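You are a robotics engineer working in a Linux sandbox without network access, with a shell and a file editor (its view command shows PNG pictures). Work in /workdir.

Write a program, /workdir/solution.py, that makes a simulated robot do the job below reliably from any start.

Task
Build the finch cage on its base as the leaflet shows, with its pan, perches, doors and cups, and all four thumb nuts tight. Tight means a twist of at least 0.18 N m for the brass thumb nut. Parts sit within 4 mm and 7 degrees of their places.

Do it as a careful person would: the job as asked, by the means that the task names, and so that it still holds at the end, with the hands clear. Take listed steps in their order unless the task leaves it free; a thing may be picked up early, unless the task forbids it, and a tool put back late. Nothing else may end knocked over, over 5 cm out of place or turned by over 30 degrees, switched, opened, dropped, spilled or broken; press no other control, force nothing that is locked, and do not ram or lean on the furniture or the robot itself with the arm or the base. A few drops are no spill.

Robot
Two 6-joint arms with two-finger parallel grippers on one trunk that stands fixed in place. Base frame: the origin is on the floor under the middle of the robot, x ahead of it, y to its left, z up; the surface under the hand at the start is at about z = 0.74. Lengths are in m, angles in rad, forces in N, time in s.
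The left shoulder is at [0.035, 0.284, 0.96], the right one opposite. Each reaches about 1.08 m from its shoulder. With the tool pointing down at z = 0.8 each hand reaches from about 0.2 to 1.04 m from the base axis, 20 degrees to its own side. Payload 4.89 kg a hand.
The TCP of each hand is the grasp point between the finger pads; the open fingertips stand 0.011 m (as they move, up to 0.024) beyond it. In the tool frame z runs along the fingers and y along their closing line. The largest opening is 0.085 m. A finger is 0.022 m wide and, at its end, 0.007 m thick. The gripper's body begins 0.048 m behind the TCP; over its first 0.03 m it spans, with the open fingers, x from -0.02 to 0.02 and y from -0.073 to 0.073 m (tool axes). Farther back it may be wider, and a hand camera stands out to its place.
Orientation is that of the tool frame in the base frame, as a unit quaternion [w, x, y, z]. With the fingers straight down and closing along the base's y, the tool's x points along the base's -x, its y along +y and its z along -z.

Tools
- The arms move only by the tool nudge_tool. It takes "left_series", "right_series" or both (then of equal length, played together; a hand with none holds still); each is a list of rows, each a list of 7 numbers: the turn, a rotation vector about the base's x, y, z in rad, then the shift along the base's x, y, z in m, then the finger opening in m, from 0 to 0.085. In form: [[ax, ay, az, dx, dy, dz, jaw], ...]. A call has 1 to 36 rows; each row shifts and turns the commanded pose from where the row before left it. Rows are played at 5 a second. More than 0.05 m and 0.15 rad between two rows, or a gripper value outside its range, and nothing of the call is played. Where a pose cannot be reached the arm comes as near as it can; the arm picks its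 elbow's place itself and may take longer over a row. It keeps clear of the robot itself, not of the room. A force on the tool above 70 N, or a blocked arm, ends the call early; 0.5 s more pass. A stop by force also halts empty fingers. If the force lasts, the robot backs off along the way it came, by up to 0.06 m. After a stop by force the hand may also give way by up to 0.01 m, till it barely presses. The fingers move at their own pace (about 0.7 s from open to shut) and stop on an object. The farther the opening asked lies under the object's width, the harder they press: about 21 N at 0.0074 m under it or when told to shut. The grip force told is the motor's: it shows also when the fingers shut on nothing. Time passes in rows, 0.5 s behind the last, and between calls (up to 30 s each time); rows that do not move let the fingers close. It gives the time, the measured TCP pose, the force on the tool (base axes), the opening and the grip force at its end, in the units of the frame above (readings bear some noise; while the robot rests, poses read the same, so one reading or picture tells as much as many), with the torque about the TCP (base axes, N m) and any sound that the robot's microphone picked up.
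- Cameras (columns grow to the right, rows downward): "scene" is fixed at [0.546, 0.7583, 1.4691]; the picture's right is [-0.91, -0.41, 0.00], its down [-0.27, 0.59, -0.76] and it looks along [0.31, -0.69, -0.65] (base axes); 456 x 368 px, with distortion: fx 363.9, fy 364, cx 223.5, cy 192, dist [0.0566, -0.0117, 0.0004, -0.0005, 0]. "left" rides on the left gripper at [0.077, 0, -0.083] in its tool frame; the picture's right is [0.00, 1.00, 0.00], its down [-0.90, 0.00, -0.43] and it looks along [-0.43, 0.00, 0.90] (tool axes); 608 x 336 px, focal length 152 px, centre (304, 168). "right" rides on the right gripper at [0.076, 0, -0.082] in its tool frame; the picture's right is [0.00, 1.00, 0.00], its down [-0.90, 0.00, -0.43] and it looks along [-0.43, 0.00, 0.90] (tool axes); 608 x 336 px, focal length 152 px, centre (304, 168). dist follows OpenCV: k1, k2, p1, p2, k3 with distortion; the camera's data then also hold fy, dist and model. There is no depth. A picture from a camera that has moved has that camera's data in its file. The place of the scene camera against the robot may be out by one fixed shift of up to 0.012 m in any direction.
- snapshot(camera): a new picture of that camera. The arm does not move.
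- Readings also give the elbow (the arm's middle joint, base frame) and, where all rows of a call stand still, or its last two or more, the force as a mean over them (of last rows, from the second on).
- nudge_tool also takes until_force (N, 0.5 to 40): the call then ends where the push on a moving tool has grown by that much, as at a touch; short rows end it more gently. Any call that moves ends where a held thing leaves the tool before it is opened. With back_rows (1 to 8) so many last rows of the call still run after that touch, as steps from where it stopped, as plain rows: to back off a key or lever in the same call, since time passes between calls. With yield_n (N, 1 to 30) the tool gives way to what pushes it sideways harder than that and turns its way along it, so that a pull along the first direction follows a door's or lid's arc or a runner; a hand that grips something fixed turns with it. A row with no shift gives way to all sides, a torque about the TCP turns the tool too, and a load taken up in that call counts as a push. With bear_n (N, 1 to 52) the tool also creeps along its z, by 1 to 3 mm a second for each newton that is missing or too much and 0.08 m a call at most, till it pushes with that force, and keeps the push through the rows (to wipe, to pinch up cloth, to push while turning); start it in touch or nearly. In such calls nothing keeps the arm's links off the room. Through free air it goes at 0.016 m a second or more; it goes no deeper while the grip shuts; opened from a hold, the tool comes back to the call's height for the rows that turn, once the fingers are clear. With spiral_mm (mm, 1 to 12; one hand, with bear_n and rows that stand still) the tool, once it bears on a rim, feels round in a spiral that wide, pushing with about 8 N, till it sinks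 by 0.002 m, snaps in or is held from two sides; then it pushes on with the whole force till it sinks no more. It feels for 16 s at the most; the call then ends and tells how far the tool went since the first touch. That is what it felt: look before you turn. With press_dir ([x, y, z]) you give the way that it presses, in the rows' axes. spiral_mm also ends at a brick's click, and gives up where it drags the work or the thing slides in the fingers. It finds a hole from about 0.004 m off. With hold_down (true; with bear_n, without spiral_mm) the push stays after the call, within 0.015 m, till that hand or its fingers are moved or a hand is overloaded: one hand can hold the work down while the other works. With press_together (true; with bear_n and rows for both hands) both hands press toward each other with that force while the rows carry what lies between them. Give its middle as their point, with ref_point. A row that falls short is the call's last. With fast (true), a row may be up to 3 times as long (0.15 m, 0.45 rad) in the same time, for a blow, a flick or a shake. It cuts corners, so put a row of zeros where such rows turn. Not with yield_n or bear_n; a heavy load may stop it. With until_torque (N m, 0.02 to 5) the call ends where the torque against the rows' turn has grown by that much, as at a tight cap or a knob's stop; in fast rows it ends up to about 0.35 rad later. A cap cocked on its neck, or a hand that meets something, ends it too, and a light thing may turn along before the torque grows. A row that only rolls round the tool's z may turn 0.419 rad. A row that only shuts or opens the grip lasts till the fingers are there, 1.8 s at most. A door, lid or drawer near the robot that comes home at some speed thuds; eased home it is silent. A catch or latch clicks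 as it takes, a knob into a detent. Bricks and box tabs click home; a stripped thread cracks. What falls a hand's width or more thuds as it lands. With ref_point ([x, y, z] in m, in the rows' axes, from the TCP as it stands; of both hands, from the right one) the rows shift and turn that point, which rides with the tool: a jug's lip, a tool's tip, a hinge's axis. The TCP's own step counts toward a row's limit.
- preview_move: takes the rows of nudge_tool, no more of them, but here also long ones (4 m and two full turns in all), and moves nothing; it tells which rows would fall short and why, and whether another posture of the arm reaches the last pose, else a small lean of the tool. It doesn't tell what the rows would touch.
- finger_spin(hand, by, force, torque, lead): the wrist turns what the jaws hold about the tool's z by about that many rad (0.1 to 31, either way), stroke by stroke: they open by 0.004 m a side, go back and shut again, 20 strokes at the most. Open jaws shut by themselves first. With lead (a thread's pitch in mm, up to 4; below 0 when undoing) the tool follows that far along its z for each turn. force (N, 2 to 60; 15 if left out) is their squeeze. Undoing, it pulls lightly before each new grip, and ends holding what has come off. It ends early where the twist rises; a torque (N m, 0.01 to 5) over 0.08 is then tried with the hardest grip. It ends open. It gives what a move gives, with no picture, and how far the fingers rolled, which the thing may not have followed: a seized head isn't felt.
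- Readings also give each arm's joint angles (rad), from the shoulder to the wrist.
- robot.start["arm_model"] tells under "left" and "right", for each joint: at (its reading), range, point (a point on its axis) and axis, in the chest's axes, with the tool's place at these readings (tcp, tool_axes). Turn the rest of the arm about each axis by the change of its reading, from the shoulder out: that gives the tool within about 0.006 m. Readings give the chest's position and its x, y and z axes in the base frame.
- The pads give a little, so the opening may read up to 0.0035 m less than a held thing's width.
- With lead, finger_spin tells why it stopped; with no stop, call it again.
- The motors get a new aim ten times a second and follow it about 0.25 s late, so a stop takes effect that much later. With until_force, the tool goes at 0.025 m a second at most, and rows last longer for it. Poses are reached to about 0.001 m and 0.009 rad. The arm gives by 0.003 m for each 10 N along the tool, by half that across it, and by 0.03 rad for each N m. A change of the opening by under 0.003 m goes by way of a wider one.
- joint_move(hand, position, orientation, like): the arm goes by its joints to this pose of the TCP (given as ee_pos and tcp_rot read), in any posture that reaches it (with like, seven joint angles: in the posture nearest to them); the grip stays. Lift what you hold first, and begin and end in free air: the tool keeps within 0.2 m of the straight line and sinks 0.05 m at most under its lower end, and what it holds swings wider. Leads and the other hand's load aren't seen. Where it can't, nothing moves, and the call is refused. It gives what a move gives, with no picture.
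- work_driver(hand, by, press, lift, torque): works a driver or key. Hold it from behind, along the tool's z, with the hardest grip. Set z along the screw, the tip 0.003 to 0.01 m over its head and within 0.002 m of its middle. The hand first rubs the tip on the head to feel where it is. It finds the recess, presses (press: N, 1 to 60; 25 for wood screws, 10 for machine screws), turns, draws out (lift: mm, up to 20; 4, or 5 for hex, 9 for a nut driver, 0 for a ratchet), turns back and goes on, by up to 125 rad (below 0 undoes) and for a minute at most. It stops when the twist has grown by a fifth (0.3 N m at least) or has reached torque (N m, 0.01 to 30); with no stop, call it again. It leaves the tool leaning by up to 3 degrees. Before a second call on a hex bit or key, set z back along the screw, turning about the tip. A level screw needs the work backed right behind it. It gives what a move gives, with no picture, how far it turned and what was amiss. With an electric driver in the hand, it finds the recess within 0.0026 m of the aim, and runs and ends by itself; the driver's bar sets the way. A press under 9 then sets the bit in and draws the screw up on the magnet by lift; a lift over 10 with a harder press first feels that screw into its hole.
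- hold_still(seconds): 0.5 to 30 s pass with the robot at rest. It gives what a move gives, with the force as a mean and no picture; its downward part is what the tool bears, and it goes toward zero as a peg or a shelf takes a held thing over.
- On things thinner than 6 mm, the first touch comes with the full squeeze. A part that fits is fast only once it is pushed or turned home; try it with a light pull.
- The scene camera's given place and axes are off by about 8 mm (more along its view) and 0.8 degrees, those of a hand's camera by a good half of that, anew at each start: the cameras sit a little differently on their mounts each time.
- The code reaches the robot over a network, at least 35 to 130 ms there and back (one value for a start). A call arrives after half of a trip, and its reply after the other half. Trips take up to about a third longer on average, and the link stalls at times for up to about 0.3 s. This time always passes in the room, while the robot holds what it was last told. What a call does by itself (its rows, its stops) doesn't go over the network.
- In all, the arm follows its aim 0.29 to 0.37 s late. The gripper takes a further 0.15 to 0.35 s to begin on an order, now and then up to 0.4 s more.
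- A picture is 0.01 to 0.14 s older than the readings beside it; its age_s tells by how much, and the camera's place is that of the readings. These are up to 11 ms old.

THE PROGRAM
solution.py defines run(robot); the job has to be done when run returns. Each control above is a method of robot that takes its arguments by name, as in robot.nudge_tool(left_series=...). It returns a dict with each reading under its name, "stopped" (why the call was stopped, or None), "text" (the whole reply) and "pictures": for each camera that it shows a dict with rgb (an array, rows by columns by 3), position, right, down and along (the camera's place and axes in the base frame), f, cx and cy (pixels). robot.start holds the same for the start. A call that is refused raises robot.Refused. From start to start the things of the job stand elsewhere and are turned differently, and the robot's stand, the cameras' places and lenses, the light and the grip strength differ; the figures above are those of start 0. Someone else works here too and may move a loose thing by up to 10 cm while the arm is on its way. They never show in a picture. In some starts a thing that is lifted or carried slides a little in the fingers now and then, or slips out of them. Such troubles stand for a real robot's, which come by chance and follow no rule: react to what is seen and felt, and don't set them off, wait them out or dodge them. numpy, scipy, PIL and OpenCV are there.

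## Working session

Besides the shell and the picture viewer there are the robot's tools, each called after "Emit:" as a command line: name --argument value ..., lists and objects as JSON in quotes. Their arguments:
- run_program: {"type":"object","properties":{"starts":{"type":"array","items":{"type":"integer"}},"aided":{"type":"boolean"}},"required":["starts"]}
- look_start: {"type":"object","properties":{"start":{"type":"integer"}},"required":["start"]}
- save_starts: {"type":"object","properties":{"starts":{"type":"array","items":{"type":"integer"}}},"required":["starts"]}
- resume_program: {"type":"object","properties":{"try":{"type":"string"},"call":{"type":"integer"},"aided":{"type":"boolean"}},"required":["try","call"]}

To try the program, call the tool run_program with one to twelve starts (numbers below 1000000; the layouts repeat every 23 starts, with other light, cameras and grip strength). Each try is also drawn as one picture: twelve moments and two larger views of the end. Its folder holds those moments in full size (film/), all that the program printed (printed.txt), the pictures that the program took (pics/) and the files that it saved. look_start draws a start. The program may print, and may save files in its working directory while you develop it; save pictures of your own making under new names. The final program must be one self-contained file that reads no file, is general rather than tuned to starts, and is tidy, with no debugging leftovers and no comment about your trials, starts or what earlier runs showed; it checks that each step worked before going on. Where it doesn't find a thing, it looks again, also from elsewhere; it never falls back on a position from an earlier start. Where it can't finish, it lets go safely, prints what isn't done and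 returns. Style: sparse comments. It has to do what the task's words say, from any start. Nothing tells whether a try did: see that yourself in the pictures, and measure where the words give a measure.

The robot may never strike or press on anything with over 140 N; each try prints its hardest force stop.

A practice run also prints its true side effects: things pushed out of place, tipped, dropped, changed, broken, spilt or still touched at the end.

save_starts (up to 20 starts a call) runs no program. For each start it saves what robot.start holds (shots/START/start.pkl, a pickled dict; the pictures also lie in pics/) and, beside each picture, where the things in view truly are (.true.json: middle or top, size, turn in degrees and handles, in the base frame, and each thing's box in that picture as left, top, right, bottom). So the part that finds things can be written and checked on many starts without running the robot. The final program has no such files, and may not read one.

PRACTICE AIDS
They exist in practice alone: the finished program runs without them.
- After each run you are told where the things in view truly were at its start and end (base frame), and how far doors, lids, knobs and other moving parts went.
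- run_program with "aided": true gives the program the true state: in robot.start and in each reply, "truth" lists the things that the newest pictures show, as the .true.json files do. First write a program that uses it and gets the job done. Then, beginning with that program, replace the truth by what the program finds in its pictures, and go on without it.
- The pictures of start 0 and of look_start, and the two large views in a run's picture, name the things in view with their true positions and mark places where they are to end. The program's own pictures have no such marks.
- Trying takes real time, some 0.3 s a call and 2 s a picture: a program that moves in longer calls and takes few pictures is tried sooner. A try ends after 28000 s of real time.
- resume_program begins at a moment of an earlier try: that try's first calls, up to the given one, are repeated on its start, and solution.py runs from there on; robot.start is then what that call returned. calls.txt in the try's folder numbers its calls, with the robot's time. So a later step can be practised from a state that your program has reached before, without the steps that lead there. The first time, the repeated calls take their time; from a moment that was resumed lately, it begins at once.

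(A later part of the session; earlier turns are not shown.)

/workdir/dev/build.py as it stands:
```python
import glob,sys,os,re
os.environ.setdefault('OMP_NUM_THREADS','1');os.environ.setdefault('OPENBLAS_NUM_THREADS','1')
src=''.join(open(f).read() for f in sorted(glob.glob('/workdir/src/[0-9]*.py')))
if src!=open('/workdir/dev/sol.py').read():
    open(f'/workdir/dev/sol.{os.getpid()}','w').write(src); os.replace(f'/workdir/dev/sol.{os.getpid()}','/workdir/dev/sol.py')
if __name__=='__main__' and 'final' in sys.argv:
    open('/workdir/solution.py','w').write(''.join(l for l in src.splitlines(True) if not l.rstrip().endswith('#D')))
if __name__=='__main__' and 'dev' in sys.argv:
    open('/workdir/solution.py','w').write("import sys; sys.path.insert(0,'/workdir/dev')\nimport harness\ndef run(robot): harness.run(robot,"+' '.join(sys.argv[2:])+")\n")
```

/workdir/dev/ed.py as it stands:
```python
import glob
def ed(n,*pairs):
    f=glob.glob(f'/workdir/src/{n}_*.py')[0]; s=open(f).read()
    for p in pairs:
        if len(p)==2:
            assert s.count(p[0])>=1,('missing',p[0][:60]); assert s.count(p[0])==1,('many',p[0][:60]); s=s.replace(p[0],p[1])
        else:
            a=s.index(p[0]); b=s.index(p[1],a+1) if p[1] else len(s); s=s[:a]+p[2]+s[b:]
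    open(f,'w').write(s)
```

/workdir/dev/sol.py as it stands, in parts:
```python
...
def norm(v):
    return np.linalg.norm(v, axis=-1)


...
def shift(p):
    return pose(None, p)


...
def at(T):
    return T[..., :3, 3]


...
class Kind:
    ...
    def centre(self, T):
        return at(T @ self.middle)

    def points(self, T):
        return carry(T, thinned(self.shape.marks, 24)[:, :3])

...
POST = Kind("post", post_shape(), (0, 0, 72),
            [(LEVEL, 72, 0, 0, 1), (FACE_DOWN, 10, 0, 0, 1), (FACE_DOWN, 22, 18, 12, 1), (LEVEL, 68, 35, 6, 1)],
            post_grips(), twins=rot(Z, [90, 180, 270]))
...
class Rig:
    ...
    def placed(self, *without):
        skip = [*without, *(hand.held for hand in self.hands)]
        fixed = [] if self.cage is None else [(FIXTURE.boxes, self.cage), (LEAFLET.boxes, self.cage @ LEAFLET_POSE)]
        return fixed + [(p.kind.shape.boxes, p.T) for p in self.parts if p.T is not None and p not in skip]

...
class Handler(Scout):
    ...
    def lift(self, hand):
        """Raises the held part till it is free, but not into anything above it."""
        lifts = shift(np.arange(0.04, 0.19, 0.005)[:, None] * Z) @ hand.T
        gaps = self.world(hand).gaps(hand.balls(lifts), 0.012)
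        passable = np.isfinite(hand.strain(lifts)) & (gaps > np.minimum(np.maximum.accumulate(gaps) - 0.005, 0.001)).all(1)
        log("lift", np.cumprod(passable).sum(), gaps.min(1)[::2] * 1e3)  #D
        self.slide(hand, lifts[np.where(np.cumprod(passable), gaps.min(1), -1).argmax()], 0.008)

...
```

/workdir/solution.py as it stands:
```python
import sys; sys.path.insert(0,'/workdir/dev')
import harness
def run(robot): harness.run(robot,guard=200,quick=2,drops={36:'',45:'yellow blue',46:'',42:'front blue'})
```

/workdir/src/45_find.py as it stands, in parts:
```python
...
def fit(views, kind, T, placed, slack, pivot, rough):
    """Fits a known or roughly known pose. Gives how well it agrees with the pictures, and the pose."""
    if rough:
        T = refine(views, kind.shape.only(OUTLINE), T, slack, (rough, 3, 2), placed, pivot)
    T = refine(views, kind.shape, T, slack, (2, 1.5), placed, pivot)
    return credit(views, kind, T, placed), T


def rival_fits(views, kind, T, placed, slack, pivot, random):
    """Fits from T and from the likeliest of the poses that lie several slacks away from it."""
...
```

```bash
cd /workdir/dev; python3 - <<'E'
from ed import ed
ed(80,("""        for look in (self.snap_both, lambda: self.look(kind.points(target), 2)):
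            score, T = fit(look(), kind, target, self.placed(part), kind.play, shift(kind.centre(target)), 3)
""","""        placed, middle = self.placed(part), shift(kind.centre(target))
        for look in (self.snap_both, lambda: self.look(kind.points(target), 2)):
            views = look()
            score, T = fit(views, kind, target, placed, kind.play, middle, 3)
            if kind is POST:  # it could stand beside its rod
                rivals = rival_fits(views, kind, target, placed, kind.play * (2, 2, 2, 1, 1, 1), middle, self.random)
                T = max([(score + 0.11, T), *rivals], key=lambda rival: rival[0])[1]
"""),
("norm(kind.centre(T) - kind.centre(target)) < 0.004","norm(kind.centre(T) - at(middle)) < 0.004"))
E
python3 build.py; sed -n '/^def search/,$p' ../src/45_find.py; awk '$1>=530 && $1<=560' ../runs/024_start45/log.txt | cut -c1-190; cat off.py | head -110
```

```text
def search(views, kind, cage, placed, random, near=None):
    """Poses at which the pictures may show a part of this kind, with their scores, best first."""
    placed = blanked(placed, kind)
    spots, spread = seeds(views, kind, cage, placed, near)
    solids, rough, tried, found = Solids(placed), [], [], []
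    for xy in spots:
        chosen = best_views(views, ground(cage, xy[None], kind.rests[0][1])[0], kind.size, solids, 5)
        for tilted in (False, True):
            rests = [rest for rest in kind.rests if bool(rest[2]) == tilted]
            if rests and len(chosen) > 1:
                poses = kind.resting(cage, xy + random.uniform(-spread, spread, (int(1e5 * spread), 2)), random, rests)
                poses, scores = close_in(chosen[:4], kind, poses, random, tilted)
                rough += [(score - 0.02 * tilted, T, chosen) for T, score in zip(poses, scores)]
    for _, T, chosen in sorted(rough, key=lambda r: -r[0]):
        rivals = [U for U in tried if norm(kind.centre(T) - kind.centre(U)) < 0.02]
        fresh = len(rivals) < 4 and all(kind.unlike(T, U) > 0.0025 for U in rivals)
        if len(tried) < 8 + 3 * KIT[kind] and fresh and vacant(solids, kind, T):
            tried.append(T)
            score, T = weigh(chosen, kind, T, placed)
            second_sight = sorted(len(shown(view, kind.shape, T, placed)) for view in chosen)[-2]
            found.append((score * min(1, 5 * second_sight / len(kind.shape.marks)) - kind.oddness(T), T))
    distinct = []
    for score, T in sorted(found, key=lambda r: -r[0]):
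        if all(norm(kind.centre(T) - kind.centre(U)) > 0.012 + 0.25 * kind.size for _, U in distinct):
            distinct.append((score, T))
    return distinct


def vacant(solids, kind, T):
    """Whether a part could lie there without sharing the place of something else or hanging in the air."""
    gaps = solids.gaps(moved_balls(T, kind.balls), 0.05)
    return (gaps < -0.004).mean() < 0.1 and (gaps < -0.0015).mean() < 0.4 and gaps.min() < min(kind.size, 0.045)


def in_racks(views, kind, cage, placed):
    """The parts of this kind that the pictures show in their holders."""
    found = []
    for rack in kind.racks:
        chosen = best_views(views, kind.centre(cage @ rack), kind.size, Solids(placed), 5)
        found.append(settle(chosen, kind, settle(chosen, kind, cage @ rack, placed, 3)[1], placed, 1))
    return [(score, T) for score, T in found if score > SURE]
530   mv 1082s l 16  [-232.9 306.0 93.9] e [1.7 0.7 0.6] 0.24 F [-0.8 0.3 -0.2] w60.2 
531 track yellow cup 0.58[-237,301,19]t1E[0,0,-1]
531 pick yellow cup left 0.87 at[4.1 0.0 46.1] z[-0.5 0.0 -0.9] skew0 open57 world z[-0.5 -0.2 -0.9] x[-0.8 -0.3 0.5]
532   mv 1086s l 17  [-210.5 311.5 89.7] e [-0.3 0.6 -0.2] 0.40 F [0.1 -0.1 -0.2] w57.3 
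533 confirm 0.58 True 0.68[-237,301,19]t1E[0,0,-1]
534   mv 1089s l 10 uf4 [-233.2 302.2 46.8] e [0.2 0.0 0.4] 0.44 F [0.1 0.9 0.2] w57.3 
535   mv 1090s l 1  [-233.1 302.2 47.1] e [0.1 0.0 0.3] 0.00 F [0.3 0.2 1.3] w42.7 
536   mv 1092s l 5  [-233.7 302.8 86.7] e [-0.6 0.6 -0.4] 0.00 F [0.0 -0.2 -0.4] w42.7 
536 put yellow cup left tool z [0.0 -0.5 -0.9] x [0.0 -0.9 0.5]
536 DROP yellow 4 13
537   mv 1094s l 6  [-116.2 232.6 179.9] e [-0.1 -0.6 0.1] 0.23 F [0.3 -0.3 -1.0] w54.7  NOTE heard: thud
538   mv 1096s l 1  [-116.2 232.6 179.9] e [0.0 0.0 0.0] 0.00 F [0.3 0.2 0.3] w30.5 
538 TROUBLE the yellow cup slipped out of the fingers
538 == yellow cup 1096s cpu112 23:51
539   mv 1098s l 5  [-73.7 272.9 122.9] e [0.2 0.5 0.6] 0.22 F [-0.1 -0.2 -0.2] w60.1 
541   mv 1102s l 15  [-145.0 242.4 132.3] e [-0.4 0.5 -1.2] 0.26 F [-0.1 0.7 0.7] w60.1 
543   mv 1105s l 14  [-111.3 260.5 133.8] e [0.3 -0.4 0.4] 0.26 F [0.4 -1.1 0.4] w60.1 
544 track yellow cup -
544 near 0.64[-115,233,19]t0E[0,0,-1] 0.41[-92,235,15]t66E[23,3,-4]
545   mv 1109s l 4  [-116.0 228.3 93.1] e [-0.2 0.0 -0.2] 0.14 F [0.9 -0.3 0.3] w60.1 
547   mv 1113s l 18  [-127.5 175.2 65.4] e [-0.2 -0.1 0.8] 0.44 F [-0.1 0.3 0.1] w60.1 
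548 track yellow cup 0.60[-115,233,19]t0E[0,0,0]
548 near 0.61[-115,233,19]t0E[0,0,0]
549   mv 1118s l 12  [-142.9 215.3 176.2] e [0.3 0.5 -0.8] 0.45 F [-0.2 0.2 -0.5] w60.1 
551   mv 1121s l 10  [-159.0 142.2 211.1] e [0.3 -0.9 0.6] 0.27 F [-0.4 -0.4 -0.1] w60.1 
553   mv 1123s l 6  [-124.1 10.7 211.6] e [0.0 0.6 0.8] 0.25 F [0.4 -0.9 0.5] w60.1 
555   mv 1127s l 15  [-125.9 -37.9 221.6] e [-0.2 -0.3 -1.2] 0.23 F [0.6 0.1 -0.4] w60.1 
557   mv 1129s l 6  [-52.1 75.1 242.8] e [0.1 -0.2 0.7] 0.61 F [0.3 -0.1 0.0] w60.1 
559   mv 1133s l 20  [14.6 176.3 252.0] e [0.7 0.5 -1.2] 0.51 F [0.7 0.4 0.3] w60.1 
# offline helpers
import build,json,glob,os,sys,time,pickle
from sol import *
cv2.setNumThreads(1)
np.set_printoptions(precision=2,suppress=True,linewidth=200)
def loadpic(f):
    d=json.load(open(f[:-4]+'.json'));d['rgb']=cv2.imread(f)[...,::-1].copy();return d
def load(f,lens,jaw=0.085):
    d=loadpic(f);h='left' if 'left' in os.path.basename(f) else 'right'
    tool=pose(np.array([d[k] for k in ('right','down','along')]).T,d['position'])@inv(CAMERA);v=View(d,lens[h],gripper_balls(tool,jaw));v.hand=h;v.tool=tool;v.name=os.path.basename(f).split('_')[0];return v
def views(run,ids=None,mount=None,lens=None,jaw=0.085):
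    if lens is None:
        lens={h:Lens() for h in SIDES}
        for h in SIDES:
            if mount: lens[h].mount=mount[h]
    fs=[f for f in sorted(glob.glob(f'/workdir/runs/{run}/pics/*.png'),key=lambda f:(int(os.path.basename(f).split('_')[0]),f)) if 'scene' not in f and (ids is None or int(os.path.basename(f).split('_')[0]) in ids)]
    return [load(f,lens,jaw) for f in fs]
def draw(v,items,s=3,placed=(),crop=None,gain=1,pad=15):
    im=cv2.resize(v.rgb[...,::-1],None,fx=s,fy=s,interpolation=cv2.INTER_CUBIC);U=[]
    if gain!=1: im=(255*(im/255.)**(1/gain)).astype(np.uint8)
    for k,(sh,T) in enumerate(items):
        m=shown(v,sh,T,placed)
        if not len(m):continue
        uv=trace(v,m,inv(v.T)@T)[0];U.append(uv)
        for u in uv: cv2.circle(im,tuple(((u+.5)*s*4-2).round().astype(int).tolist()),4,[(0,255,0),(255,0,255),(255,255,0)][k%3],-1,cv2.LINE_AA,2)
    if crop=='auto':
        if not U: return im[:10,:10]
        U=np.vstack(U);crop=[*np.maximum(U.min(0)-pad,0),*(U.max(0)+pad)]
    if crop is not None: x0,y0,x1,y1=[int(c*s) for c in crop];im=im[y0:y1,x0:x1]
    im=im[::-1,::-1].copy();cv2.putText(im,str(getattr(v,'name','')),(3,14),0,0.5,(0,255,255),1);return im
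def save(rows,f='/tmp/a.png'):
    def pad(i,h,w): return cv2.copyMakeBorder(i,0,h-i.shape[0],0,w-i.shape[1],0)
    rows=[np.hstack([pad(i,max(j.shape[0] for j in r),i.shape[1]+4) for i in r]) for r in rows]
    cv2.imwrite(f,np.vstack([pad(r,r.shape[0]+4,max(j.shape[1] for j in rows)) for r in rows]))
def flow(ims,f='/tmp/a.png',W=1850):
    rows=[[]]
    for i in ims:
        if rows[-1] and sum(j.shape[1] for j in rows[-1])+i.shape[1]>W: rows.append([])
        rows[-1].append(i)
    save(rows,f)
def rect(v,T,r1,r2,s=5,g=10,gain=1,ax=(X,Y)):
    a,b=np.meshgrid(np.arange(r1[0],r1[1],1/s),np.arange(r2[1],r2[0],-1/s))
    uv=v.project(carry(T,(a[...,None]*ax[0]+b[...,None]*ax[1])*MM)).astype(np.float32);im=cv2.remap(v.rgb[...,::-1],uv[...,0],uv[...,1],cv2.INTER_CUBIC)
    im=(255*(im/255.)**(1/gain)).astype(np.uint8)
    for x in range(int(np.ceil(r1[0]/g))*g,r1[1],g):
        U=int((x-r1[0])*s)
        if x%(2*g)==0 or s*g>45:cv2.putText(im,str(x),(U-10,12),0,0.4,(0,255,0),1)
        for y in range(int(np.ceil(r2[0]/g))*g,r2[1],g):
            V=int((r2[1]-y)*s);cv2.drawMarker(im,(U,V),(0,255,0),cv2.MARKER_CROSS,4);cv2.putText(im,str(y),(0,V+4),0,0.4,(0,255,0),1)
    return im
def trueC(n):
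    c=[x for x in truth(n) if 'pan' in x['name']][0]['centre']; return np.array([c[0]+.165,c[1],.752])
def truth(n):
    import alltruth; return alltruth.truth(n%23)
def prep(run,n=None):
    V=views(run,ids=range(66 if int(run[:3])>=15 else 999))[:n+2*(int(run[:3])>=15)]; f=f'/tmp/cal_{run}.pkl'
    if os.path.exists(f):
        C,M=pickle.load(open(f,'rb'))
        for v in V: v.lens.mount=M[v.hand]
    else:
        C,s=find_base(V[2:6] if int(run[:3])>=15 else V[:4],np.random.default_rng(0)); C=calibrate(V,C,.6,(5,3,2)); C=calibrate(V,C,.3,(2,1.5))
        pickle.dump((C,{v.hand:v.lens.mount for v in V}),open(f,'wb'))
    learn_board_colour(V,C); return V,C
def calls(run):
    fs=[f for f in sorted(glob.glob(f'/workdir/runs/{run}/pics/*.png'),key=lambda f:int(os.path.basename(f).split('_')[0])) if not os.path.basename(f).startswith('000')]
    cs=[int(l.split()[0]) for l in open(f'/workdir/runs/{run}/calls.txt') if 'snapshot' in l]
    return dict(zip(cs[-len(fs):],fs))
def ckstate(run,call=None):
    ck=pickle.load(open(f'/workdir/runs/{run}/ck.pkl','rb')); k=max(c for c in ck if call is None or c<=call or c==min(ck)); d=ck[k][1]
    L={}
    for h,v in zip(SIDES,d['hands']): L[h]=Lens(); L[h].mount,L[h].board=v[1],v[2]
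    return d['cage'],L,d
def records(run):
    f=open(f'/workdir/runs/{run}/meas.pkl','rb'); R=[]
    while 1:
        try: R.append(pickle.load(f))
        except EOFError: return R
KINDS=[k for k,n in KIT.items() for _ in range(n)]
def boxmid(kind,T):
    B=kind.shape.boxes; return carry(T,((B[:,:3]-B[:,3:6]).min(0)+(B[:,:3]+B[:,3:6]).max(0))[None]/2)[0]
def true_mid(kind,T,truth):
    D=[np.array(t['centre']) for t in truth if kind.name.split()[0] in t['name'].split() and t.get('centre')]
    return min(D,key=lambda c:norm(c-boxmid(kind,T))) if D else np.full(3,np.nan)
def boxes(v,im,B,T,s,col=(0,255,255)):
    sg=grid((-1,1),(-1,1),(-1,1))
    for b in B:
        P=carry(T,b[:3]+sg*b[3:6])
        if carry(inv(v.T),P)[:,2].min()<.02 or b[3:6].max()>.1: continue
        U=(v.size-1-v.project(P)+.5)*s
        for i in range(8):
            for j in range(i):
                if (sg[i]!=sg[j]).sum()==1: cv2.line(im,tuple(U[i].astype(int).tolist()),tuple(U[j].astype(int).tolist()),col,1,cv2.LINE_AA)
    return im
def recviews(run,m,c=None):
    c=c or calls(run); L={}
    for h,v in zip(SIDES,m['state']['hands']): L[h]=Lens(); L[h].mount,L[h].board=v[1],v[2]
    V=[]
    for k,b in m['views']: v=load(c[k],L); v.balls=b; v.name=k; V.append(v)
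    return V
def recplaced(m):
    d=m['state']; C=d['cage']; held=[h[3] for h in d['hands']]
    return [(FIXTURE.boxes,C),(LEAFLET.boxes,C@LEAFLET_POSE)]+[(k.shape.boxes,p['T']) for i,(k,p) in enumerate(zip(KINDS,d['parts'])) if p['T'] is not None and i not in held]
def drawq(v,sh,T,P=(),s=5,pad=12):
    im=cv2.resize(v.rgb[...,::-1],None,fx=s,fy=s,interpolation=cv2.INTER_CUBIC); m=shown(v,sh,T,P)
    if not len(m): return im[:9,:9]
    uv,_,w,st=peaks(v,m,inv(v.T)@T,2); q=(st*np.exp(-.5*(w/.7)**2)).max(1)
    for u,a in zip(uv,q): cv2.circle(im,tuple(((u+.5)*s*4-2).round().astype(int).tolist()),8,(0,255,0) if a>.55 else (0,255,255) if a>.3 else (0,0,255),-1,cv2.LINE_AA,2)
    x0,y0,x1,y1=[int(c*s) for c in [*np.maximum(uv.min(0)-pad,0),*(uv.max(0)+pad)]]; return im[y0:y1,x0:x1][::-1,::-1].copy()
```

```bash
cd /workdir/dev; python3 - <<'E'
from ed import ed
ed(60,("guess, near, needed = T, kind.centre(T), max(needed, SURE)","guess, near, needed = T, kind.centre(T), SURE if score > needed else max(needed, SURE)"))
E
cat ../src/10_geom.py ../src/20_shape.py
```

```text
"""Builds the finch cage in the leaflet's order: pan, posts, back and front, ends,
perches, doors, roof, thumb nuts, cups.

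Poses are 4x4 matrices in metres; the parts' shapes are written in millimetres.
"""
import functools
import itertools

import cv2
import numpy as np
from scipy.sparse.csgraph import dijkstra
from scipy.spatial.distance import cdist
from scipy.spatial.transform import Rotation

MM = 0.001
DEG = np.pi / 180
MM_DEG = np.repeat([MM, DEG], 3)
X, Y, Z = np.eye(3)
SIDES = {"left": 1, "right": -1}


# ---------------------------------------------------------------- poses

def unit(v):
    v = np.asarray(v, float)
    return v / (np.linalg.norm(v, axis=-1, keepdims=True) + 1e-12)


def norm(v):
    return np.linalg.norm(v, axis=-1)


def pose(R=None, p=(0, 0, 0)):
    R, p = np.eye(3) if R is None else np.asarray(R), np.asarray(p, float)
    T = np.zeros(np.broadcast_shapes(R.shape[:-2], p.shape[:-1]) + (4, 4))
    T[..., :3, :3], T[..., :3, 3], T[..., 3, 3] = R, p, 1
    return T


def shift(p):
    return pose(None, p)


def mm(x, y, z):
    return shift(np.array([x, y, z]) * MM)


def turn(v):
    return pose(Rotation.from_rotvec(v).as_matrix())


def rot(axis, degrees):
    return turn(np.multiply.outer(np.asarray(degrees) * DEG, axis))


def twist(x):
    x = np.asarray(x, float)
    return pose(Rotation.from_rotvec(x[..., 3:]).as_matrix(), x[..., :3])


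def rotvec(T):
    return Rotation.from_matrix(T[..., :3, :3]).as_rotvec()


def inv(T):
    R = np.swapaxes(T[..., :3, :3], -1, -2)
    return pose(R, -(R @ T[..., :3, 3:])[..., 0])


def at(T):
    return T[..., :3, 3]


def carry(T, points):
    return points @ np.swapaxes(T[..., :3, :3], -1, -2) + T[..., None, :3, 3]


def about(point, T):
    return shift(point) @ T @ shift(-np.asarray(point))


def mirrored(T, side):
    flip = np.array([1.0, side, 1, 1])
    return T * flip * flip[:, None]


def apart(A, B):
    """Distance and angle between two poses."""
    cos = ((A[..., :3, :3] * B[..., :3, :3]).sum((-1, -2)) - 1) / 2
    return norm(at(A) - at(B)), np.arccos(np.clip(cos, -1, 1))


def between(A, B, step, swing):
    """Poses after A up to B, at most step and swing apart."""
    dist, angle = apart(A, B)
    n = int(max(1, np.ceil(dist / step - 1e-6), np.ceil(angle / swing - 1e-6)))
    t = np.arange(1, n + 1)[:, None] / n
    return pose((turn(t * rotvec(B @ inv(A))) @ A)[:, :3, :3], at(A) + t * (at(B) - at(A)))


def backed(T, distance):
    return T @ shift(-np.multiply.outer(distance, Z))


def tool_axes(along, closing):
    """Tool orientation with the fingers along one direction, closing near the other."""
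    z = unit(along)
    x = unit(np.cross(closing, z))
    return np.stack(np.broadcast_arrays(x, np.cross(z, x), z), -1)


DOWN = pose(np.diag([-1.0, 1, -1]))


def leaning(lean, heading=0, roll=0):
    """Tool orientation: fingers down, tipped forward by lean, then headed about the vertical."""
    return rot(Z, heading) @ rot(Y, -np.asarray(lean)) @ rot(Z, roll) @ DOWN


def grid(*axes):
    return np.array(list(itertools.product(*axes)), float)


# ---------------------------------------------------------------- the robot's body

SHOULDER = np.array([0.06, 0.42, 0.96])
UPPER_ARM, FOREARM, WRIST_SIDE, WRIST_OUT, WRIST_TO_TCP = 0.425, 0.392, 0.134, 0.1, 0.242
JOINT_LOW = np.array([-2.9, -1.6, 0.0, -1.12, 0.22, -3.045])
JOINT_HIGH = np.array([2.9, 1.9, 2.8, 4.7, 2.92, 3.045])
CAMERA = pose(np.array([[0, 1, 0], [-0.9025, 0, -0.4307], [-0.4307, 0, 0.9025]]).T, (0.077, 0, -0.083))


def solve_arm(side, T):
    """Elbow-up joint angles, spare reach, and the elbow and wrist points for tool poses T."""
    flip = np.array([1.0, side, 1])
    R = T[..., :3, :3] * flip * flip[:, None]
    wrist = at(T) * flip - SHOULDER - WRIST_TO_TCP * R[..., 2]
    span = np.maximum(np.hypot(wrist[..., 0], wrist[..., 1]), WRIST_SIDE)
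    pan = np.arctan2(wrist[..., 1], wrist[..., 0]) + np.arcsin(WRIST_SIDE / span)
    out = np.stack([np.cos(pan), np.sin(pan), 0 * pan], -1)
    across = np.cross(Z, out)
    B = np.stack([out, across, np.broadcast_to(Z, out.shape)], -2) @ R @ DOWN[:3, :3]
    pitch = np.arctan2(B[..., 0, 2], B[..., 2, 2])
    inner = wrist + WRIST_SIDE * across - WRIST_OUT * (
        np.cos(pitch)[..., None] * out - np.sin(pitch)[..., None] * Z)
    dist = norm(inner)
    bend = np.arccos(np.clip((dist**2 - UPPER_ARM**2 - FOREARM**2) / (2 * UPPER_ARM * FOREARM), -1, 1))
    lift = np.arctan2((inner * out).sum(-1), inner[..., 2]) - np.arctan2(
        FOREARM * np.sin(bend), UPPER_ARM + FOREARM * np.cos(bend))
    elbow = UPPER_ARM * (np.sin(lift)[..., None] * out + np.cos(lift)[..., None] * Z)
    q = np.stack([-pan, lift, bend, lift + bend - pitch, np.arccos(np.clip(B[..., 1, 2], -1, 1)),
                  np.arctan2(B[..., 1, 0], B[..., 1, 1])], -1)
    points = np.stack([elbow, inner, inner - WRIST_SIDE * across, wrist], -2)
    return q, UPPER_ARM + FOREARM - dist, (points + SHOULDER) * flip


def tool_pose(side, q):
    pan, lift, bend, nod, swing, roll = np.moveaxis(q, -1, 0) / DEG
    T = (shift(SHOULDER) @ rot(Z, -pan) @ rot(Y, lift) @ shift(UPPER_ARM * Z) @ rot(Y, bend) @ shift(FOREARM * Z)
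         @ rot(Y, -nod) @ shift((WRIST_OUT, -WRIST_SIDE, 0)) @ rot(X, swing - 90) @ shift(-WRIST_TO_TCP * Z)
         @ rot(Z, roll) @ DOWN)
    return mirrored(T, side)


def fingertip(jaw):
    """How far the fingertips stand beyond the TCP."""
    return np.sqrt(0.057**2 - (jaw / 2 - 0.0054) ** 2) - 0.0325


@functools.cache
def hand_balls(jaw):
    """The gripper and its camera as balls (x, y, z, radius) in the tool frame; pads first."""
    h, tip = jaw / 2 / MM, fingertip(jaw) / MM
    pads = [(x, s * (h + 3.8), tip - z, 3.8) for s in (1, -1) for x in (-7.8, 0, 7.8)
            for z in (3.2, 10, 17, 24, 31)]
    crank = np.array([55 + h / 6, -63 - h * 0.56])
    knuckle = np.array([h + 25.5, tip - 51])
    links = [(x, h + 8, tip - 42, 8) for x in (-11, 0, 11)]
    links += [(x, h + 17, tip - 46, 7.5) for x in (-6, 6)]
    links += [(x, *(knuckle + t * (crank - knuckle)), 8) for x in (-6, 6) for t in (0, 0.33, 0.66, 1)]
    links += [(x, (h + 21) / 2, (tip - 122) / 2, 10) for x in (-10, 10)]
    links += [(x, -y, z, r) for x, y, z, r in links]
    body = [(0, 20, -88, 31), (0, -20, -88, 31), (0, 0, -112, 43), (0, 0, -145, 43), (0, 0, -180, 44),
            (0, 0, -215, 46), (0, 0, -255, 50), (54, 0, -111, 13), (80, 0, -98.5, 22)]
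    return np.array(pads + links + body) * MM


PAD_BALLS = 30
ARM_MIX = np.array([[1 - t, t, 0, 0] for t in np.linspace(0, 1, 8)]
                   + [[0, 1.2, -0.2, 0], [0, 0.5, 0.5, 0], [0, 0, 1.15, -0.15], [0, 0, 0.55, 0.45]])
ARM_RADII = np.array([0.07] + [0.06] * 6 + [0.07] * 2 + [0.058] * 3)


def moved_balls(T, balls):
    centres = carry(T, balls[..., :3])
    return np.concatenate([centres, np.broadcast_to(balls[..., 3:], centres.shape[:-1] + (1,))], -1)


def gripper_balls(T, jaws):
    sizes, index = np.unique(np.round(jaws, 4), return_inverse=True)
    return moved_balls(T, np.array([hand_balls(jaw) for jaw in sizes])[index.reshape(np.shape(jaws))])


def arm_balls(side, T):
    centres = ARM_MIX @ solve_arm(side, T)[2]
    return np.concatenate([centres, np.broadcast_to(ARM_RADII[:, None], centres.shape[:-1] + (1,))], -1)


# ---------------------------------------------------------------- shapes

EDGE, WIRE, FLANK, GROOVE = 0, 1, 2, 3
MESH, CLEAR, OPAQUE, BLANKING = -1, 0, 1, 99  # a box hides points up to this share of the way to them


class Shape:
    """Marks that a camera can see (edges, wires, flanks of round bars, dark grooves) and solid boxes."""

    def __init__(self, spacing=6):
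        self.spacing = spacing
        self.marks = np.zeros((0, 16))  # point, direction, two face normals, kind, radius, weight, group
        self.boxes = np.zeros((0, 7))  # middle, half sizes, what it hides
        self.spots = np.zeros((0, 3))  # points that show the part's colour
        self.group = 0

    def add(self, points, along, n1, n2, kind, radius, weight):
        rest = [np.broadcast_to(v, points.shape) for v in (along, n1, n2)]
        tail = np.broadcast_to([kind, radius * MM, weight, self.group], (len(points), 4))
        self.marks = np.vstack([self.marks, np.hstack([points * MM, *rest, tail])])

    def line(self, a, b, n1=0, n2=0, kind=EDGE, radius=0, weight=1, count=None):
        a, b = np.array(a, float), np.array(b, float)
        n = count or max(2, int(round(norm(b - a) / self.spacing)))
        self.add(a + (np.arange(n)[:, None] + 0.5) / n * (b - a), unit(b - a), n1, n2, kind, radius, weight)

    def wire(self, *path, radius, weight=1, count=None):
        for a, b in zip(path, path[1:]):
            self.line(a, b, kind=WIRE, radius=radius, weight=weight, count=count)

    def bar(self, a, b, radius, weight=1):
        for s in (1, -1):
            self.line(a, b, kind=FLANK, radius=s * radius, weight=weight)

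    def circle(self, middle, radius, face=Z, wall=1, wire=0, weight=1, count=24):
        """A round rim between a flat face and a wall facing out (1) or in (-1), or a wire ring."""
        u = unit(np.cross(face, X if abs(face[0]) < 0.9 else Y))
        angle = (np.arange(count)[:, None] + 0.5) * 2 * np.pi / count
        out = np.cos(angle) * u + np.sin(angle) * np.cross(face, u)
        normals = (0, 0) if wire else (face, out if wall > 0 else face)
        self.add(middle + radius * out, np.cross(face, out), *normals, WIRE if wire else EDGE, wire, weight)

    def outline(self, xs, ys, zs, weight=1):
        """The twelve edges of a box."""
        spans = np.sort(np.array([xs, ys, zs], float))
        for k, i, j in itertools.product(range(3), (0, 1), (0, 1)):
            u, v = (k + 1) % 3, (k + 2) % 3
            ends = np.zeros((2, 3))
            ends[:, k], ends[:, u], ends[:, v] = spans[k], spans[u, i], spans[v, j]
            self.line(*ends, np.eye(3)[u] * (2 * i - 1), np.eye(3)[v] * (2 * j - 1), weight=weight)

    def rim(self, hx, hy, z, trim=0, weight=1):
        """A level rectangle of edges, seen from above."""
        for s in (1, -1):
            self.line((s * hx, trim - hy, z), (s * hx, hy - trim, z), Z, Z, weight=weight)
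            self.line((trim - hx, s * hy, z), (hx - trim, s * hy, z), Z, Z, weight=weight)

    def solid(self, xs, ys, zs, hides=OPAQUE):
        spans = np.array([xs, ys, zs], float) * MM
        self.boxes = np.vstack([self.boxes, [*spans.mean(1), *np.ptp(spans, axis=1) / 2, hides]])

    def block(self, xs, ys, zs, weight=1):
        self.outline(xs, ys, zs, weight)
        self.solid(xs, ys, zs)

    def paint(self, radius, z, count=10):
        self.spots = np.vstack([self.spots, at(rot(Z, np.arange(count) * 360 / count) @ mm(radius, 0, z))])

    def only(self, group):
        part = Shape()
        part.marks, part.boxes = self.marks[self.marks[:, 15] == group], self.boxes
        return part

    def balls(self, step=0.016):
        """Small balls over the boxes' surfaces, for a part that moves."""
        points = []
        for box in self.boxes:
            half = np.maximum(box[3:6] - 0.0015, 0)
            cells = grid(*(np.linspace(-h, h, int(np.ceil(2 * h / step)) + 1) for h in half))
            points.append(box[:3] + cells[(abs(cells) >= half - 1e-9).any(1)])
        points = np.vstack(points)
        return np.c_[points, np.full(len(points), 0.0015)]


def both(v):
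    return -v, v


def thinned(marks, count):
    return marks[np.unique(np.linspace(0, len(marks) - 1, count).astype(int))]


class Solids:
    """Boxes at poses and loose balls, for clearance and sight lines."""

    def __init__(self, placed, balls=()):
        self.balls = np.reshape(balls, (-1, 4))
        placed = [(boxes, T) for boxes, T in placed if len(boxes)]
        self.frames = np.concatenate([T @ shift(b[:, :3]) for b, T in placed] + [np.zeros((0, 4, 4))])
        boxes = np.vstack([b for b, _ in placed] + [np.zeros((0, 7))])
        self.half, self.hides = boxes[:, 3:6], boxes[:, 6]
        self.back = inv(self.frames)
        self.extent = (abs(self.frames[:, :3, :3]) @ self.half[:, :, None])[..., 0]

    def gaps(self, balls, limit=0.03):
        """Each ball's distance to the nearest solid, counted up to limit."""
        flat = balls.reshape(-1, 4)
        gaps = np.full(len(flat), limit)
        low = np.ascontiguousarray((flat[:, :3] - flat[:, 3:] - limit).T)
        high = np.ascontiguousarray((flat[:, :3] + flat[:, 3:] + limit).T)
        starts, ends = at(self.frames) - self.extent, at(self.frames) + self.extent
        for k in np.flatnonzero((starts < high.max(1)).all(1) & (ends > low.min(1)).all(1)):
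            near = np.flatnonzero((low[2] < ends[k, 2]) & (low[1] < ends[k, 1]) & (high[1] > starts[k, 1]))
            near = near[(low[0, near] < ends[k, 0]) & (high[0, near] > starts[k, 0])]
            if len(near):
                over = abs(carry(self.back[k], flat[near, :3])) - self.half[k]
                dist = norm(np.maximum(over, 0)) + np.minimum(over.max(1), 0)
                gaps[near] = np.minimum(gaps[near], dist - flat[near, 3])
        for k in range(0, len(self.balls), 15):
            group = self.balls[k:k + 15]
            start, end = (group[:, :3] - group[:, 3:]).min(0), (group[:, :3] + group[:, 3:]).max(0)
            near = np.flatnonzero(((low < end[:, None]) & (high > start[:, None])).all(0))
            dist = (cdist(flat[near, :3], group[:, :3]) - group[:, 3]).min(1)
            gaps[near] = np.minimum(gaps[near], dist - flat[near, 3])
        return gaps.reshape(balls.shape[:-1])

    def hide(self, eye, points):
        opaque = self.hides > CLEAR
        back, half, share = self.back[opaque], self.half[opaque, None] - 0.0004, self.hides[opaque, None]
        start = carry(back, eye[None])
        way = carry(back, points) - start + 1e-12
        a, b = (-half - start) / way, (half - start) / way
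        enter, leave = np.minimum(a, b).max(-1), np.maximum(a, b).min(-1)
        hidden = ((enter < leave) & (leave > 0) & (enter < share - 0.002 / norm(points - eye))).any(0)
        return hidden | behind_balls(eye, points, self.balls)


def behind_balls(eye, points, balls):
    balls = balls[norm(balls[:, :3] - eye) > balls[:, 3] + 0.01]
    to_ball, sight = balls[:, :3] - eye, points - eye
    depth = unit(sight) @ to_ball.T
    near_line = (to_ball**2).sum(1) - depth**2 < (balls[:, 3] + 0.001) ** 2
    return (near_line & (depth > 0.012) & (depth < norm(sight)[:, None] + 0.002)).any(1)
```

```bash
cd /workdir/dev; cat ../src/30_vision.py; sed -n '1,/^def credit/p' ../src/45_find.py
```

```text
# ---------------------------------------------------------------- seeing

TONES = np.array([[0.33, 0.34, 0.33], [1.1, -1.1, 0], [0.55, 0.55, -1.1]], np.float32)
CONTRAST, GRAZING = 0.035, 0.25
BINS, UNSEEN = 12, -128
COLOURS = {"red": ((0, 1.4, -0.9), 0.15, 0.5), "yellow": ((0, -0.5, 1), 0.08, 0.5), "blue": ((0, -0.5, -1), 0.5, 1.1)}


class Lens:
    """What is learnt about a hand camera: how it sits on its mount and how it shows the board."""

    def __init__(self):
        self.mount, self.board = np.eye(4), np.zeros(3)


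def evenly_sharp(image):
    """Brings the pictures of soft and of crisp cameras to about the same sharpness."""
    grey = image.mean(2)
    fine, coarse = (np.hypot(*np.gradient(g)) for g in (grey, cv2.GaussianBlur(grey, (0, 0), 1.5)))
    strong = coarse >= np.quantile(coarse, 0.99)
    gain = np.clip(8 * (2 * coarse[strong].mean() / (fine[strong].mean() + 1e-6) - 1), -0.3, 2.6)
    image = image + float(gain) * (image - cv2.GaussianBlur(image, (0, 0), 0.9))
    return np.maximum(cv2.GaussianBlur(image, (0, 0), 0.5), -10)


def halved(maps):
    maps = np.maximum(maps[..., :-1:2], maps[..., 1::2])
    return np.maximum(maps[..., :-1:2, :], maps[..., 1::2, :])


class View:
    """One picture of a hand camera, with the robot's balls that may hide things in it."""

    def __init__(self, picture, lens, balls):
        self.lens = lens
        axes = Rotation.from_matrix(np.array([picture[k] for k in ("right", "down", "along")]).T)
        self.given = pose(axes.as_matrix(), picture["position"])
        self.balls = balls[carry(inv(self.given), balls[:, :3])[:, 2] > 0]
        self.f, self.centre = picture["f"], np.array([picture["cx"], picture["cy"]]) - 0.5
        self.rgb = np.asarray(picture["rgb"])
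        self.size = np.array(self.rgb.shape[1::-1])
        self.tones = np.log(evenly_sharp(self.rgb.astype(np.float32)) + 40) @ TONES.T
        self.maps = {}

    @property
    def T(self):
        return self.given @ self.lens.mount

    def pixels(self, local):
        return self.centre + self.f * local[..., :2] / np.maximum(local[..., 2:], 1e-3)

    def project(self, points):
        return self.pixels(carry(inv(self.T), points))

    def rays(self, uv):
        uv = np.asarray(uv, float)
        return unit(np.concatenate([(uv - self.centre) / self.f, np.ones_like(uv[..., :1])], -1)) @ self.T[:3, :3].T

    def inside(self, uv, border=3):
        return ((uv > border) & (uv < self.size - 1 - border)).all(-1)

    def sees(self, points, solids=None):
        eye = at(self.T)
        seen = self.inside(self.project(points))
        seen[seen] = ~behind_balls(eye, points[seen], self.balls)
        if solids and seen.any():
            seen[seen] = ~solids.hide(eye, points[seen])
        return seen

    def sample(self, image, uv):
        uv = uv.astype(np.float32)
        return cv2.remap(image, uv[..., 0], uv[..., 1], cv2.INTER_CUBIC, borderMode=cv2.BORDER_REPLICATE)

    def clear(self):
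        """Where the robot does not cover the picture, in cells of 4 pixels."""
        cells = np.stack(np.meshgrid(*map(np.arange, self.size // 4)), -1) * 4 + 1.5
        seen = self.sees(at(self.T) + self.rays(cells.reshape(-1, 2))).reshape(cells.shape[:2])
        return cv2.morphologyEx(seen.astype(np.uint8), cv2.MORPH_OPEN, np.ones((3, 3)))

    def lines(self):
        """How much of an edge (0) or a wire (1) lies in each cell of 2 pixels, for each direction."""
        maps = []
        taps = grid(range(-4, 5), range(-4, 5)).reshape(9, 9, 2)[..., ::-1]
        for angle in np.arange(BINS) * np.pi / BINS:
            n = np.array([np.cos(angle), np.sin(angle)])
            u, v = taps @ n, taps @ [-n[1], n[0]]
            kernel = u * np.exp(-u**2 / (2 * 0.6**2) - v**2 / (2 * 1.8**2))
            slope = cv2.filter2D(self.tones, -1, (kernel / (kernel * u).sum()).astype(np.float32))
            a, b = (cv2.warpAffine(slope, np.c_[np.eye(2), s * n], self.size.tolist()) for s in both(1.1))
            power = np.maximum(np.array([slope * slope, -a * b]) @ np.ones(3, np.float32), 0)
            maps.append(halved((255 * power / (power + CONTRAST**2)).astype(np.uint8)))
        return np.stack(maps, 1)

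    def evidence(self, cell):
        """Blurred lines in cells of so many pixels, less the clutter around them."""
        if cell not in self.maps:
            maps = self.lines
            while maps.shape[-1] * cell > self.size[0]:
                maps = halved(maps)
            maps = np.array([[cv2.GaussianBlur(m, (0, 0), 0.6) for m in group] for group in maps], np.float32)
            clutter = np.array([cv2.GaussianBlur(m, (0, 0), 2) for m in maps.mean(1)])
            maps = ((maps - 0.6 * clutter[:, None]) / 2.01).astype(np.int8).reshape(2 * BINS, *maps.shape[2:])
            clear = cv2.resize(self.clear, maps.shape[:0:-1], interpolation=cv2.INTER_NEAREST)
            maps[:, np.pad(clear[1:-1, 1:-1], 1) == 0] = UNSEEN
            self.maps[cell] = maps
        return self.maps[cell]

    def cue(self, name):
        """How much each pixel looks like mesh, or like a colour set against the board's own."""
        if name not in self.maps:
            if name == "mesh":
                wires = np.array([cv2.GaussianBlur(m, (0, 0), 2.5) for m in self.lines[WIRE]])
                crossing = np.max([np.minimum(wires, np.roll(wires, k, 0)).max(0) for k in (4, 5, 6)], 0)
                value = cv2.resize(crossing, self.size.tolist()) / 70 - 0.1
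            else:
                weights, low, high = COLOURS[name]
                value = ((self.tones - self.lens.board) @ weights - low) / (high - low)
                if name == "yellow":
                    value = np.maximum(value, 0.3 * (self.rgb[..., 1] > 245))  # brass may glare white
            self.maps[name] = (255 * np.clip(value, 0, 1)).astype(np.uint8)
        return self.maps[name]


def trace(view, marks, T):
    """Where marks fall in the picture if T takes them to the camera's frame: pixels, normals,
    half widths and whether they face the camera."""
    R = np.swapaxes(T[..., :3, :3], -1, -2)
    points, along = carry(T, marks[:, :3]), marks[:, 3:6] @ R
    side = np.cross(along, unit(points))
    facing = (((marks[:, 6:9] @ R) * points).sum(-1) <= 0) | (((marks[:, 9:12] @ R) * points).sum(-1) <= 0)
    facing &= (norm(side) > 0.25) & (points[..., 2] > 0.015)
    side = unit(side)
    uv, flank = view.pixels(points), view.pixels(points + side * marks[:, 13:14])
    normal = unit(side[..., :2])
    width = abs(((flank - uv) * normal).sum(-1))
    return np.where(marks[:, 12:13] == FLANK, flank, uv), normal, width, facing


def shown(view, shape, T, placed=()):
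    """The marks of a shape at T that this view can show."""
    points = carry(T, shape.marks[:, :3])
    points = points + unit(at(view.T) - points) * abs(shape.marks[:, 13:14]) * 2
    to_eye = unit(at(inv(T) @ view.T) - shape.marks[:, :3])
    slant = np.minimum(*((shape.marks[:, k:k + 3] * to_eye).sum(1) for k in (6, 9)))
    seen = trace(view, shape.marks, inv(view.T) @ T)[3] & ~((0 < slant) & (slant < GRAZING))
    seen[seen] = view.sees(points[seen], Solids([(shape.boxes, T), *placed]))
    return shape.marks[seen]


def profiles(view, marks, T, offsets):
    """How much each mark looks like itself at these pixel offsets across it."""
    uv, normal, width, _ = trace(view, marks, T)
    wire = np.isin(marks[:, 12:13], (WIRE, GROOVE))

    def slope(extra, aside):
        middle = uv + aside * normal[:, ::-1] * (1, -1)
        a, b = (view.sample(view.tones, middle[:, None] + normal[:, None] * (offsets + extra + s)[..., None])
                for s in both(0.5))
        return b - a

    half = np.hypot(width, 0.8)[:, None] * wire
    a, b, c, d = (slope(extra, aside) for extra in both(half) for aside in both(1.2))
    crosswise = np.minimum(*(np.where(wire, -1, 1) * (p * q).sum(-1) for p, q in ((a, d), (b, c))))
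    flanks = np.sqrt(np.maximum((a * b).sum(-1), 0) * np.maximum((c * d).sum(-1), 0))
    response = np.sqrt(np.maximum(crosswise, np.clip(width[:, None] - 1, 0, 0.5) * flanks))
    dark = ((a + b)[..., 0] < 0) & ((c + d)[..., 0] > 0)
    return uv, normal, response * (dark | (marks[:, 12:13] != GROOVE))


def peaks(view, marks, T, reach, keep=4):
    """The best few places across each mark: their offsets and strengths (0 to 1)."""
    offsets = np.arange(-reach - 0.5, reach + 0.75, 0.5)
    uv, normal, curve = profiles(view, marks, T, offsets)
    before, mid, after = curve[:, :-2], curve[:, 1:-1], curve[:, 2:]
    where = offsets[1:-1] + np.clip(0.25 * (after - before) / (2 * mid - before - after + 1e-9), -0.3, 0.3)
    strength = np.where((mid > before) & (mid >= after), mid, 0)
    best = np.argsort(-strength, 1)[:, :keep]
    strength = np.take_along_axis(strength, best, 1)
    strength = strength**2 / (strength**2 + CONTRAST**2) * np.sqrt(strength / (strength[:, :1] + 1e-9))
    return uv, normal, np.take_along_axis(where, best, 1), strength


def align(sights, slack, reaches):
    """Fits parameters, each expected within its slack of zero, so that marks lie on what the
    pictures show. A sight is (view, function from parameters to marks and their camera-frame pose)."""
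    x = np.zeros(len(slack))
    for reach in reaches if sights else ():
        rows = []
        for view, model in sights:
            marks, T = model(x * slack)
            uv, normal, where, strength = peaks(view, marks, T, reach)
            moves = [((trace(view, *model((x + step) * slack))[0] - uv) * normal).sum(1) / 0.01
                     for step in 0.01 * np.eye(len(x))]
            rows.append((np.array(moves).T, where, strength, marks[:, 14]))
        J, where, strength, weight = (np.concatenate(column) for column in zip(*rows))
        dx = np.zeros(len(x))
        for sigma in np.geomspace(0.55 * reach, max(0.2 * reach, 0.35), 10):
            odds = strength * np.exp(-0.5 * ((where - (J @ dx)[:, None]) / sigma) ** 2)
            total = odds.sum(1) + 1e-9
            w = weight * total / (total + 0.25) / (2 * sigma) ** 2
            information = (J.T * w) @ J + np.eye(len(x))
            dx = np.linalg.solve(information, (J.T * w) @ ((odds * where).sum(1) / total) - x)
        x = x + dx
    return x * slack


def agreement(views, shape, T, placed=(), unseen=0):
    """The share of the visible marks that the pictures show within a pixel or so; near `unseen` if few are visible."""
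    found = total = 0
    for view in views:
        marks = shown(view, shape, T, placed)
        if len(marks):
            _, _, where, strength = peaks(view, marks, inv(view.T) @ T, 2)
            found += marks[:, 14] @ (strength * np.exp(-0.5 * (where / 0.7) ** 2)).max(1)
            total += marks[:, 14].sum()
    lacking = max(0.25 * shape.marks[:, 14].sum() - total, 0)
    return (found + unseen * lacking) / (total + lacking)


def refine(views, shape, T, slack, reaches, placed, pivot):
    """Improves the pose T. Slack is in mm and degrees along the axes of the pose pivot."""
    rest = inv(pivot) @ T
    sights = []
    for view in views:
        marks, lead = shown(view, shape, T, placed), inv(view.T) @ pivot
        if len(marks):
            sights.append((view, lambda x, marks=marks, lead=lead: (marks, lead @ twist(x) @ rest)))
    return pivot @ twist(align(sights, np.array(slack) * MM_DEG, reaches)) @ rest


def likeness(views, marks, poses, cell):
    """A quick score for many poses at once."""
    if len(poses) > 1000:
        return np.concatenate([likeness(views, marks, poses[i:i + 1000], cell) for i in range(0, len(poses), 1000)])
    marks = marks.astype(np.float32)
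    points, along, n1, n2 = (marks[:, k:k + 3].T for k in (0, 3, 6, 9))
    layer, flank = np.int32(BINS) * np.isin(marks[:, 12], (WIRE, GROOVE)), marks[:, 13] * (marks[:, 12] == FLANK)
    found = total = 0
    for view in views:
        maps, f, centre = view.evidence(cell), view.f / cell, ((view.centre + 0.5) / cell).tolist()
        T = inv(view.T) @ poses
        eye, T = at(inv(T)).astype(np.float32), T.astype(np.float32)
        x, y, z = (T[:, k, :3] @ points + T[:, k, 3:] for k in range(3))
        dx, dy, dz = (T[:, k, :3] @ along for k in range(3))
        nx, ny = y * dz - z * dy, z * dx - x * dz
        if flank.any():
            out = flank / (np.sqrt(nx * nx + ny * ny) + 1e-9)
            x, y = x + out * nx, y + out * ny
        scale = float(f) / np.maximum(z, 1e-3)
        u = np.clip(x * scale + centre[0], 0, maps.shape[2] - 1).astype(np.int32)
        v = np.clip(y * scale + centre[1], 0, maps.shape[1] - 1).astype(np.int32)
        direction = (np.arctan2(ny, nx) * (BINS / np.pi) + (BINS + 0.5)).astype(np.int32) % BINS
        value = maps.take(((layer + direction) * maps.shape[1] + v) * maps.shape[2] + u)
        facing = (eye @ n1 >= (points * n1).sum(0)) | (eye @ n2 >= (points * n2).sum(0))
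        seen = facing & (value != UNSEEN)
        found = found + (seen * value) @ marks[:, 14]
        total = total + 0.6 * (seen @ marks[:, 14]) + 0.4 * (facing @ marks[:, 14])
    return found / np.maximum(total, 1) / 127


def climb(judge, poses, middle, jitter, random, cells, keep):
    """Lets the most promising poses wander to where judge(poses, cell) likes them better. Jitter
    is the first step in mm and degrees along the world's axes. Gives poses and scores, best first."""
    scores = judge(poses, cells[0])
    for k, cell in enumerate(cells):
        poses = poses[np.argsort(-scores)[:20 * keep]]
        crowding = np.tril(cdist(*[at(poses @ middle)] * 2) < 0.02, -1).sum(1)
        poses = poses[crowding < max(2, 0.4 * keep * 0.7**k)][:max(4, int(keep * 0.7**k))]
        steps = random.normal(size=(len(poses) * 40, 6)) * jitter * MM_DEG * 0.7**k
        steps[::40] = 0
        poses = np.repeat(poses, 40, 0)
        poses = about(at(poses @ middle), twist(steps)) @ poses
        scores = judge(poses, cell)
        best = scores.reshape(-1, 40).argmax(1) + np.arange(0, len(poses), 40)
        poses, scores = poses[best], scores[best]
    order = np.argsort(-scores)
    return poses[order], scores[order]


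def vote(views, cue, points, solids=None):
    """The mean of a cue over the pictures of each point, near pictures counting most."""
    found = total = np.zeros(points.shape[:-1])
    for view in views:
        uv = view.project(points)
        u, v = np.moveaxis(np.clip(uv + 0.5, 0, view.size - 1).astype(int), -1, 0)
        weight = view.clear[v // 4, u // 4] * view.inside(uv) * (0.3 / np.maximum(norm(points - at(view.T)), 0.2)) ** 4
        if solids:
            weight[weight > 0] *= ~solids.hide(at(view.T), points[weight > 0])
        found, total = found + weight * view.cue(cue)[v, u] / 255, total + weight
    return found / (total + 0.15)


# ---------------------------------------------------------------- finding

BOARD_HEIGHT = 0.752
LIKELY, FAIR, SURE, CERTAIN = 0.36, 0.44, 0.5, 0.6


def calibrate(views, cage, trust, reaches):
    """Fits the base's pose and the cameras' mounts together; trust scales how far they may move."""
    lenses = list(dict.fromkeys(view.lens for view in views))
    sights = []
    for view in views:
        marks, k = shown(view, FIXTURE, cage), 6 + 6 * lenses.index(view.lens)
        if len(marks):
            sights.append((view, lambda x, marks=marks, k=k, lead=inv(view.T) @ cage: (
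                marks, inv(twist(x[k:k + 6])) @ lead @ twist(x[:6]))))
    slack = np.r_[8, 8, 4, 0.02, 0.02, 1, [4, 4, 8, 0.6, 0.6, 0.6] * len(lenses)]
    x = align(sights, trust * slack * np.tile(MM_DEG, 1 + len(lenses)), reaches)
    for lens, change in zip(lenses, x[6:].reshape(-1, 6)):
        lens.mount = lens.mount @ twist(change)
    return cage @ twist(x[:6])


def find_base(views, random):
    """The rough pose of the cage's frame and how well the pictures bear it out."""
    x, y, yaw = grid(np.arange(0.65, 1.1, 0.01), np.arange(-0.3, 0.3, 0.01), np.arange(-24, 25, 3)).T
    poses = shift(np.c_[x, y, np.full(len(x), BOARD_HEIGHT)]) @ rot(Z, yaw)
    judge = functools.partial(likeness, views, thinned(FIXTURE.marks, 150))
    poses, _ = climb(judge, poses, np.eye(4), (5, 5, 1, 0, 0, 1), random, (8, 4, 4), 30)
    for view in views:
        view.lens.mount = np.eye(4)
    cage = calibrate(views, poses[0], 1, (8, 6, 4, 3, 2))
    return cage, agreement(views, FIXTURE, cage)


def calibrate_afresh(views, cage, random):
    """Calibrates each camera from several first guesses, as one may lock on a wrong edge, then both together."""
    cages = []
    for lens in dict.fromkeys(view.lens for view in views):
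        own, trials = [view for view in views if view.lens is lens], []
        for mount in (lens.mount, np.eye(4), *twist(random.normal(size=(8, 6)) * (5, 5, 8, 0.4, 0.4, 0.4) * MM_DEG)):
            lens.mount = mount
            T = calibrate(own, shift(random.normal(0, 0.002, 3)) @ cage, 1, (10, 7, 5, 3, 2))
            trials.append((agreement(own, FIXTURE, T), T, lens.mount))
        score, T, lens.mount = max(trials, key=lambda trial: trial[0])
        cages.append((score, T))
    cage = max(cages, key=lambda trial: trial[0])[1]
    return calibrate(views, calibrate(views, cage, 0.6, (4, 3, 2)), 0.3, (2, 1.5))


def learn_board_colour(views, cage):
    points = carry(cage, grid(range(-230, 90, 20), range(-420, 430, 20), [0]) * MM)
    for lens in {view.lens for view in views}:
        tones = [v.sample(v.tones, v.project(points)[None])[0, v.sees(points)] for v in views if v.lens is lens]
        lens.board = np.median(np.vstack(tones), 0)


def ground(cage, xy, height):
    """The points so many mm over the board, or over the table beside it."""
    on_board = (abs(xy) < (0.245, 0.44)).all(1)
    return carry(cage, np.c_[xy, (height + np.where(on_board, 0, TABLE)) * MM])


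def best_views(views, point, size, solids, count):
    """The pictures that show most of a thing of this size at this point, from near by."""
    probes = point + np.vstack([0 * Z, 0.7 * size * np.array([X, Y, -X, -Y])]) + 0.005 * Z
    worth = np.array([v.sees(probes, solids).mean() ** 2 / max(norm(at(v.T) - point), 0.15) for v in views])
    return [views[k] for k in np.argsort(-worth)[:count] if worth[k] > 0.5]


def seeds(views, kind, cage, placed, near=None):
    """Spots in the cage's frame that are worth a search, likeliest first, and the search's half width."""
    xs, ys = np.arange(-0.28, 0.33, 0.004), np.arange(-0.66, 0.572, 0.004)
    xy = grid(xs, ys)
    allowed = np.ones(len(xy), bool) if near is None else norm(xy - carry(inv(cage), near[None])[0, :2]) < 0.16
    if kind.cue is None:
        tiles = (grid(range(len(xs)), range(len(ys))) % 25 == 12).all(1)
        return xy[tiles & allowed], 0.05
    height, width = (12 if kind.size > 0.11 else 35, 25) if kind.cue == "mesh" else (kind.rests[0][1], 3)
    points = ground(cage, xy, height)
    allowed &= Solids(placed).gaps(np.c_[points, np.zeros(len(xy))], 0.01) > 0
    votes = np.zeros((len(xs), len(ys)))
    votes.flat[allowed] = vote(views, kind.cue, points[allowed], Solids([(b[b[:, 6] == BLANKING], T) for b, T in placed]))
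    width = 8 if kind.rests is CUP_RESTS else width
    votes = cv2.blur(votes ** (3 if kind.cue == "mesh" else 1), (width, width)).ravel()
    found = []
    while len(found) < 14 and votes.max() > 0.06:
        found.append(xy[votes.argmax()])
        votes[norm(xy - found[-1]) < 0.015 + 0.3 * kind.size] = 0
    return found, 0.003 + 0.4 * kind.size


def hue(views, kind, T):
    """How well the coloured bits of a part show their colour."""
    if not len(kind.shape.spots):
        return np.ones(T.shape[:-2])
    return vote(views, kind.cue, carry(T, kind.shape.spots)).mean(-1)


def credit(views, kind, T, placed):
```

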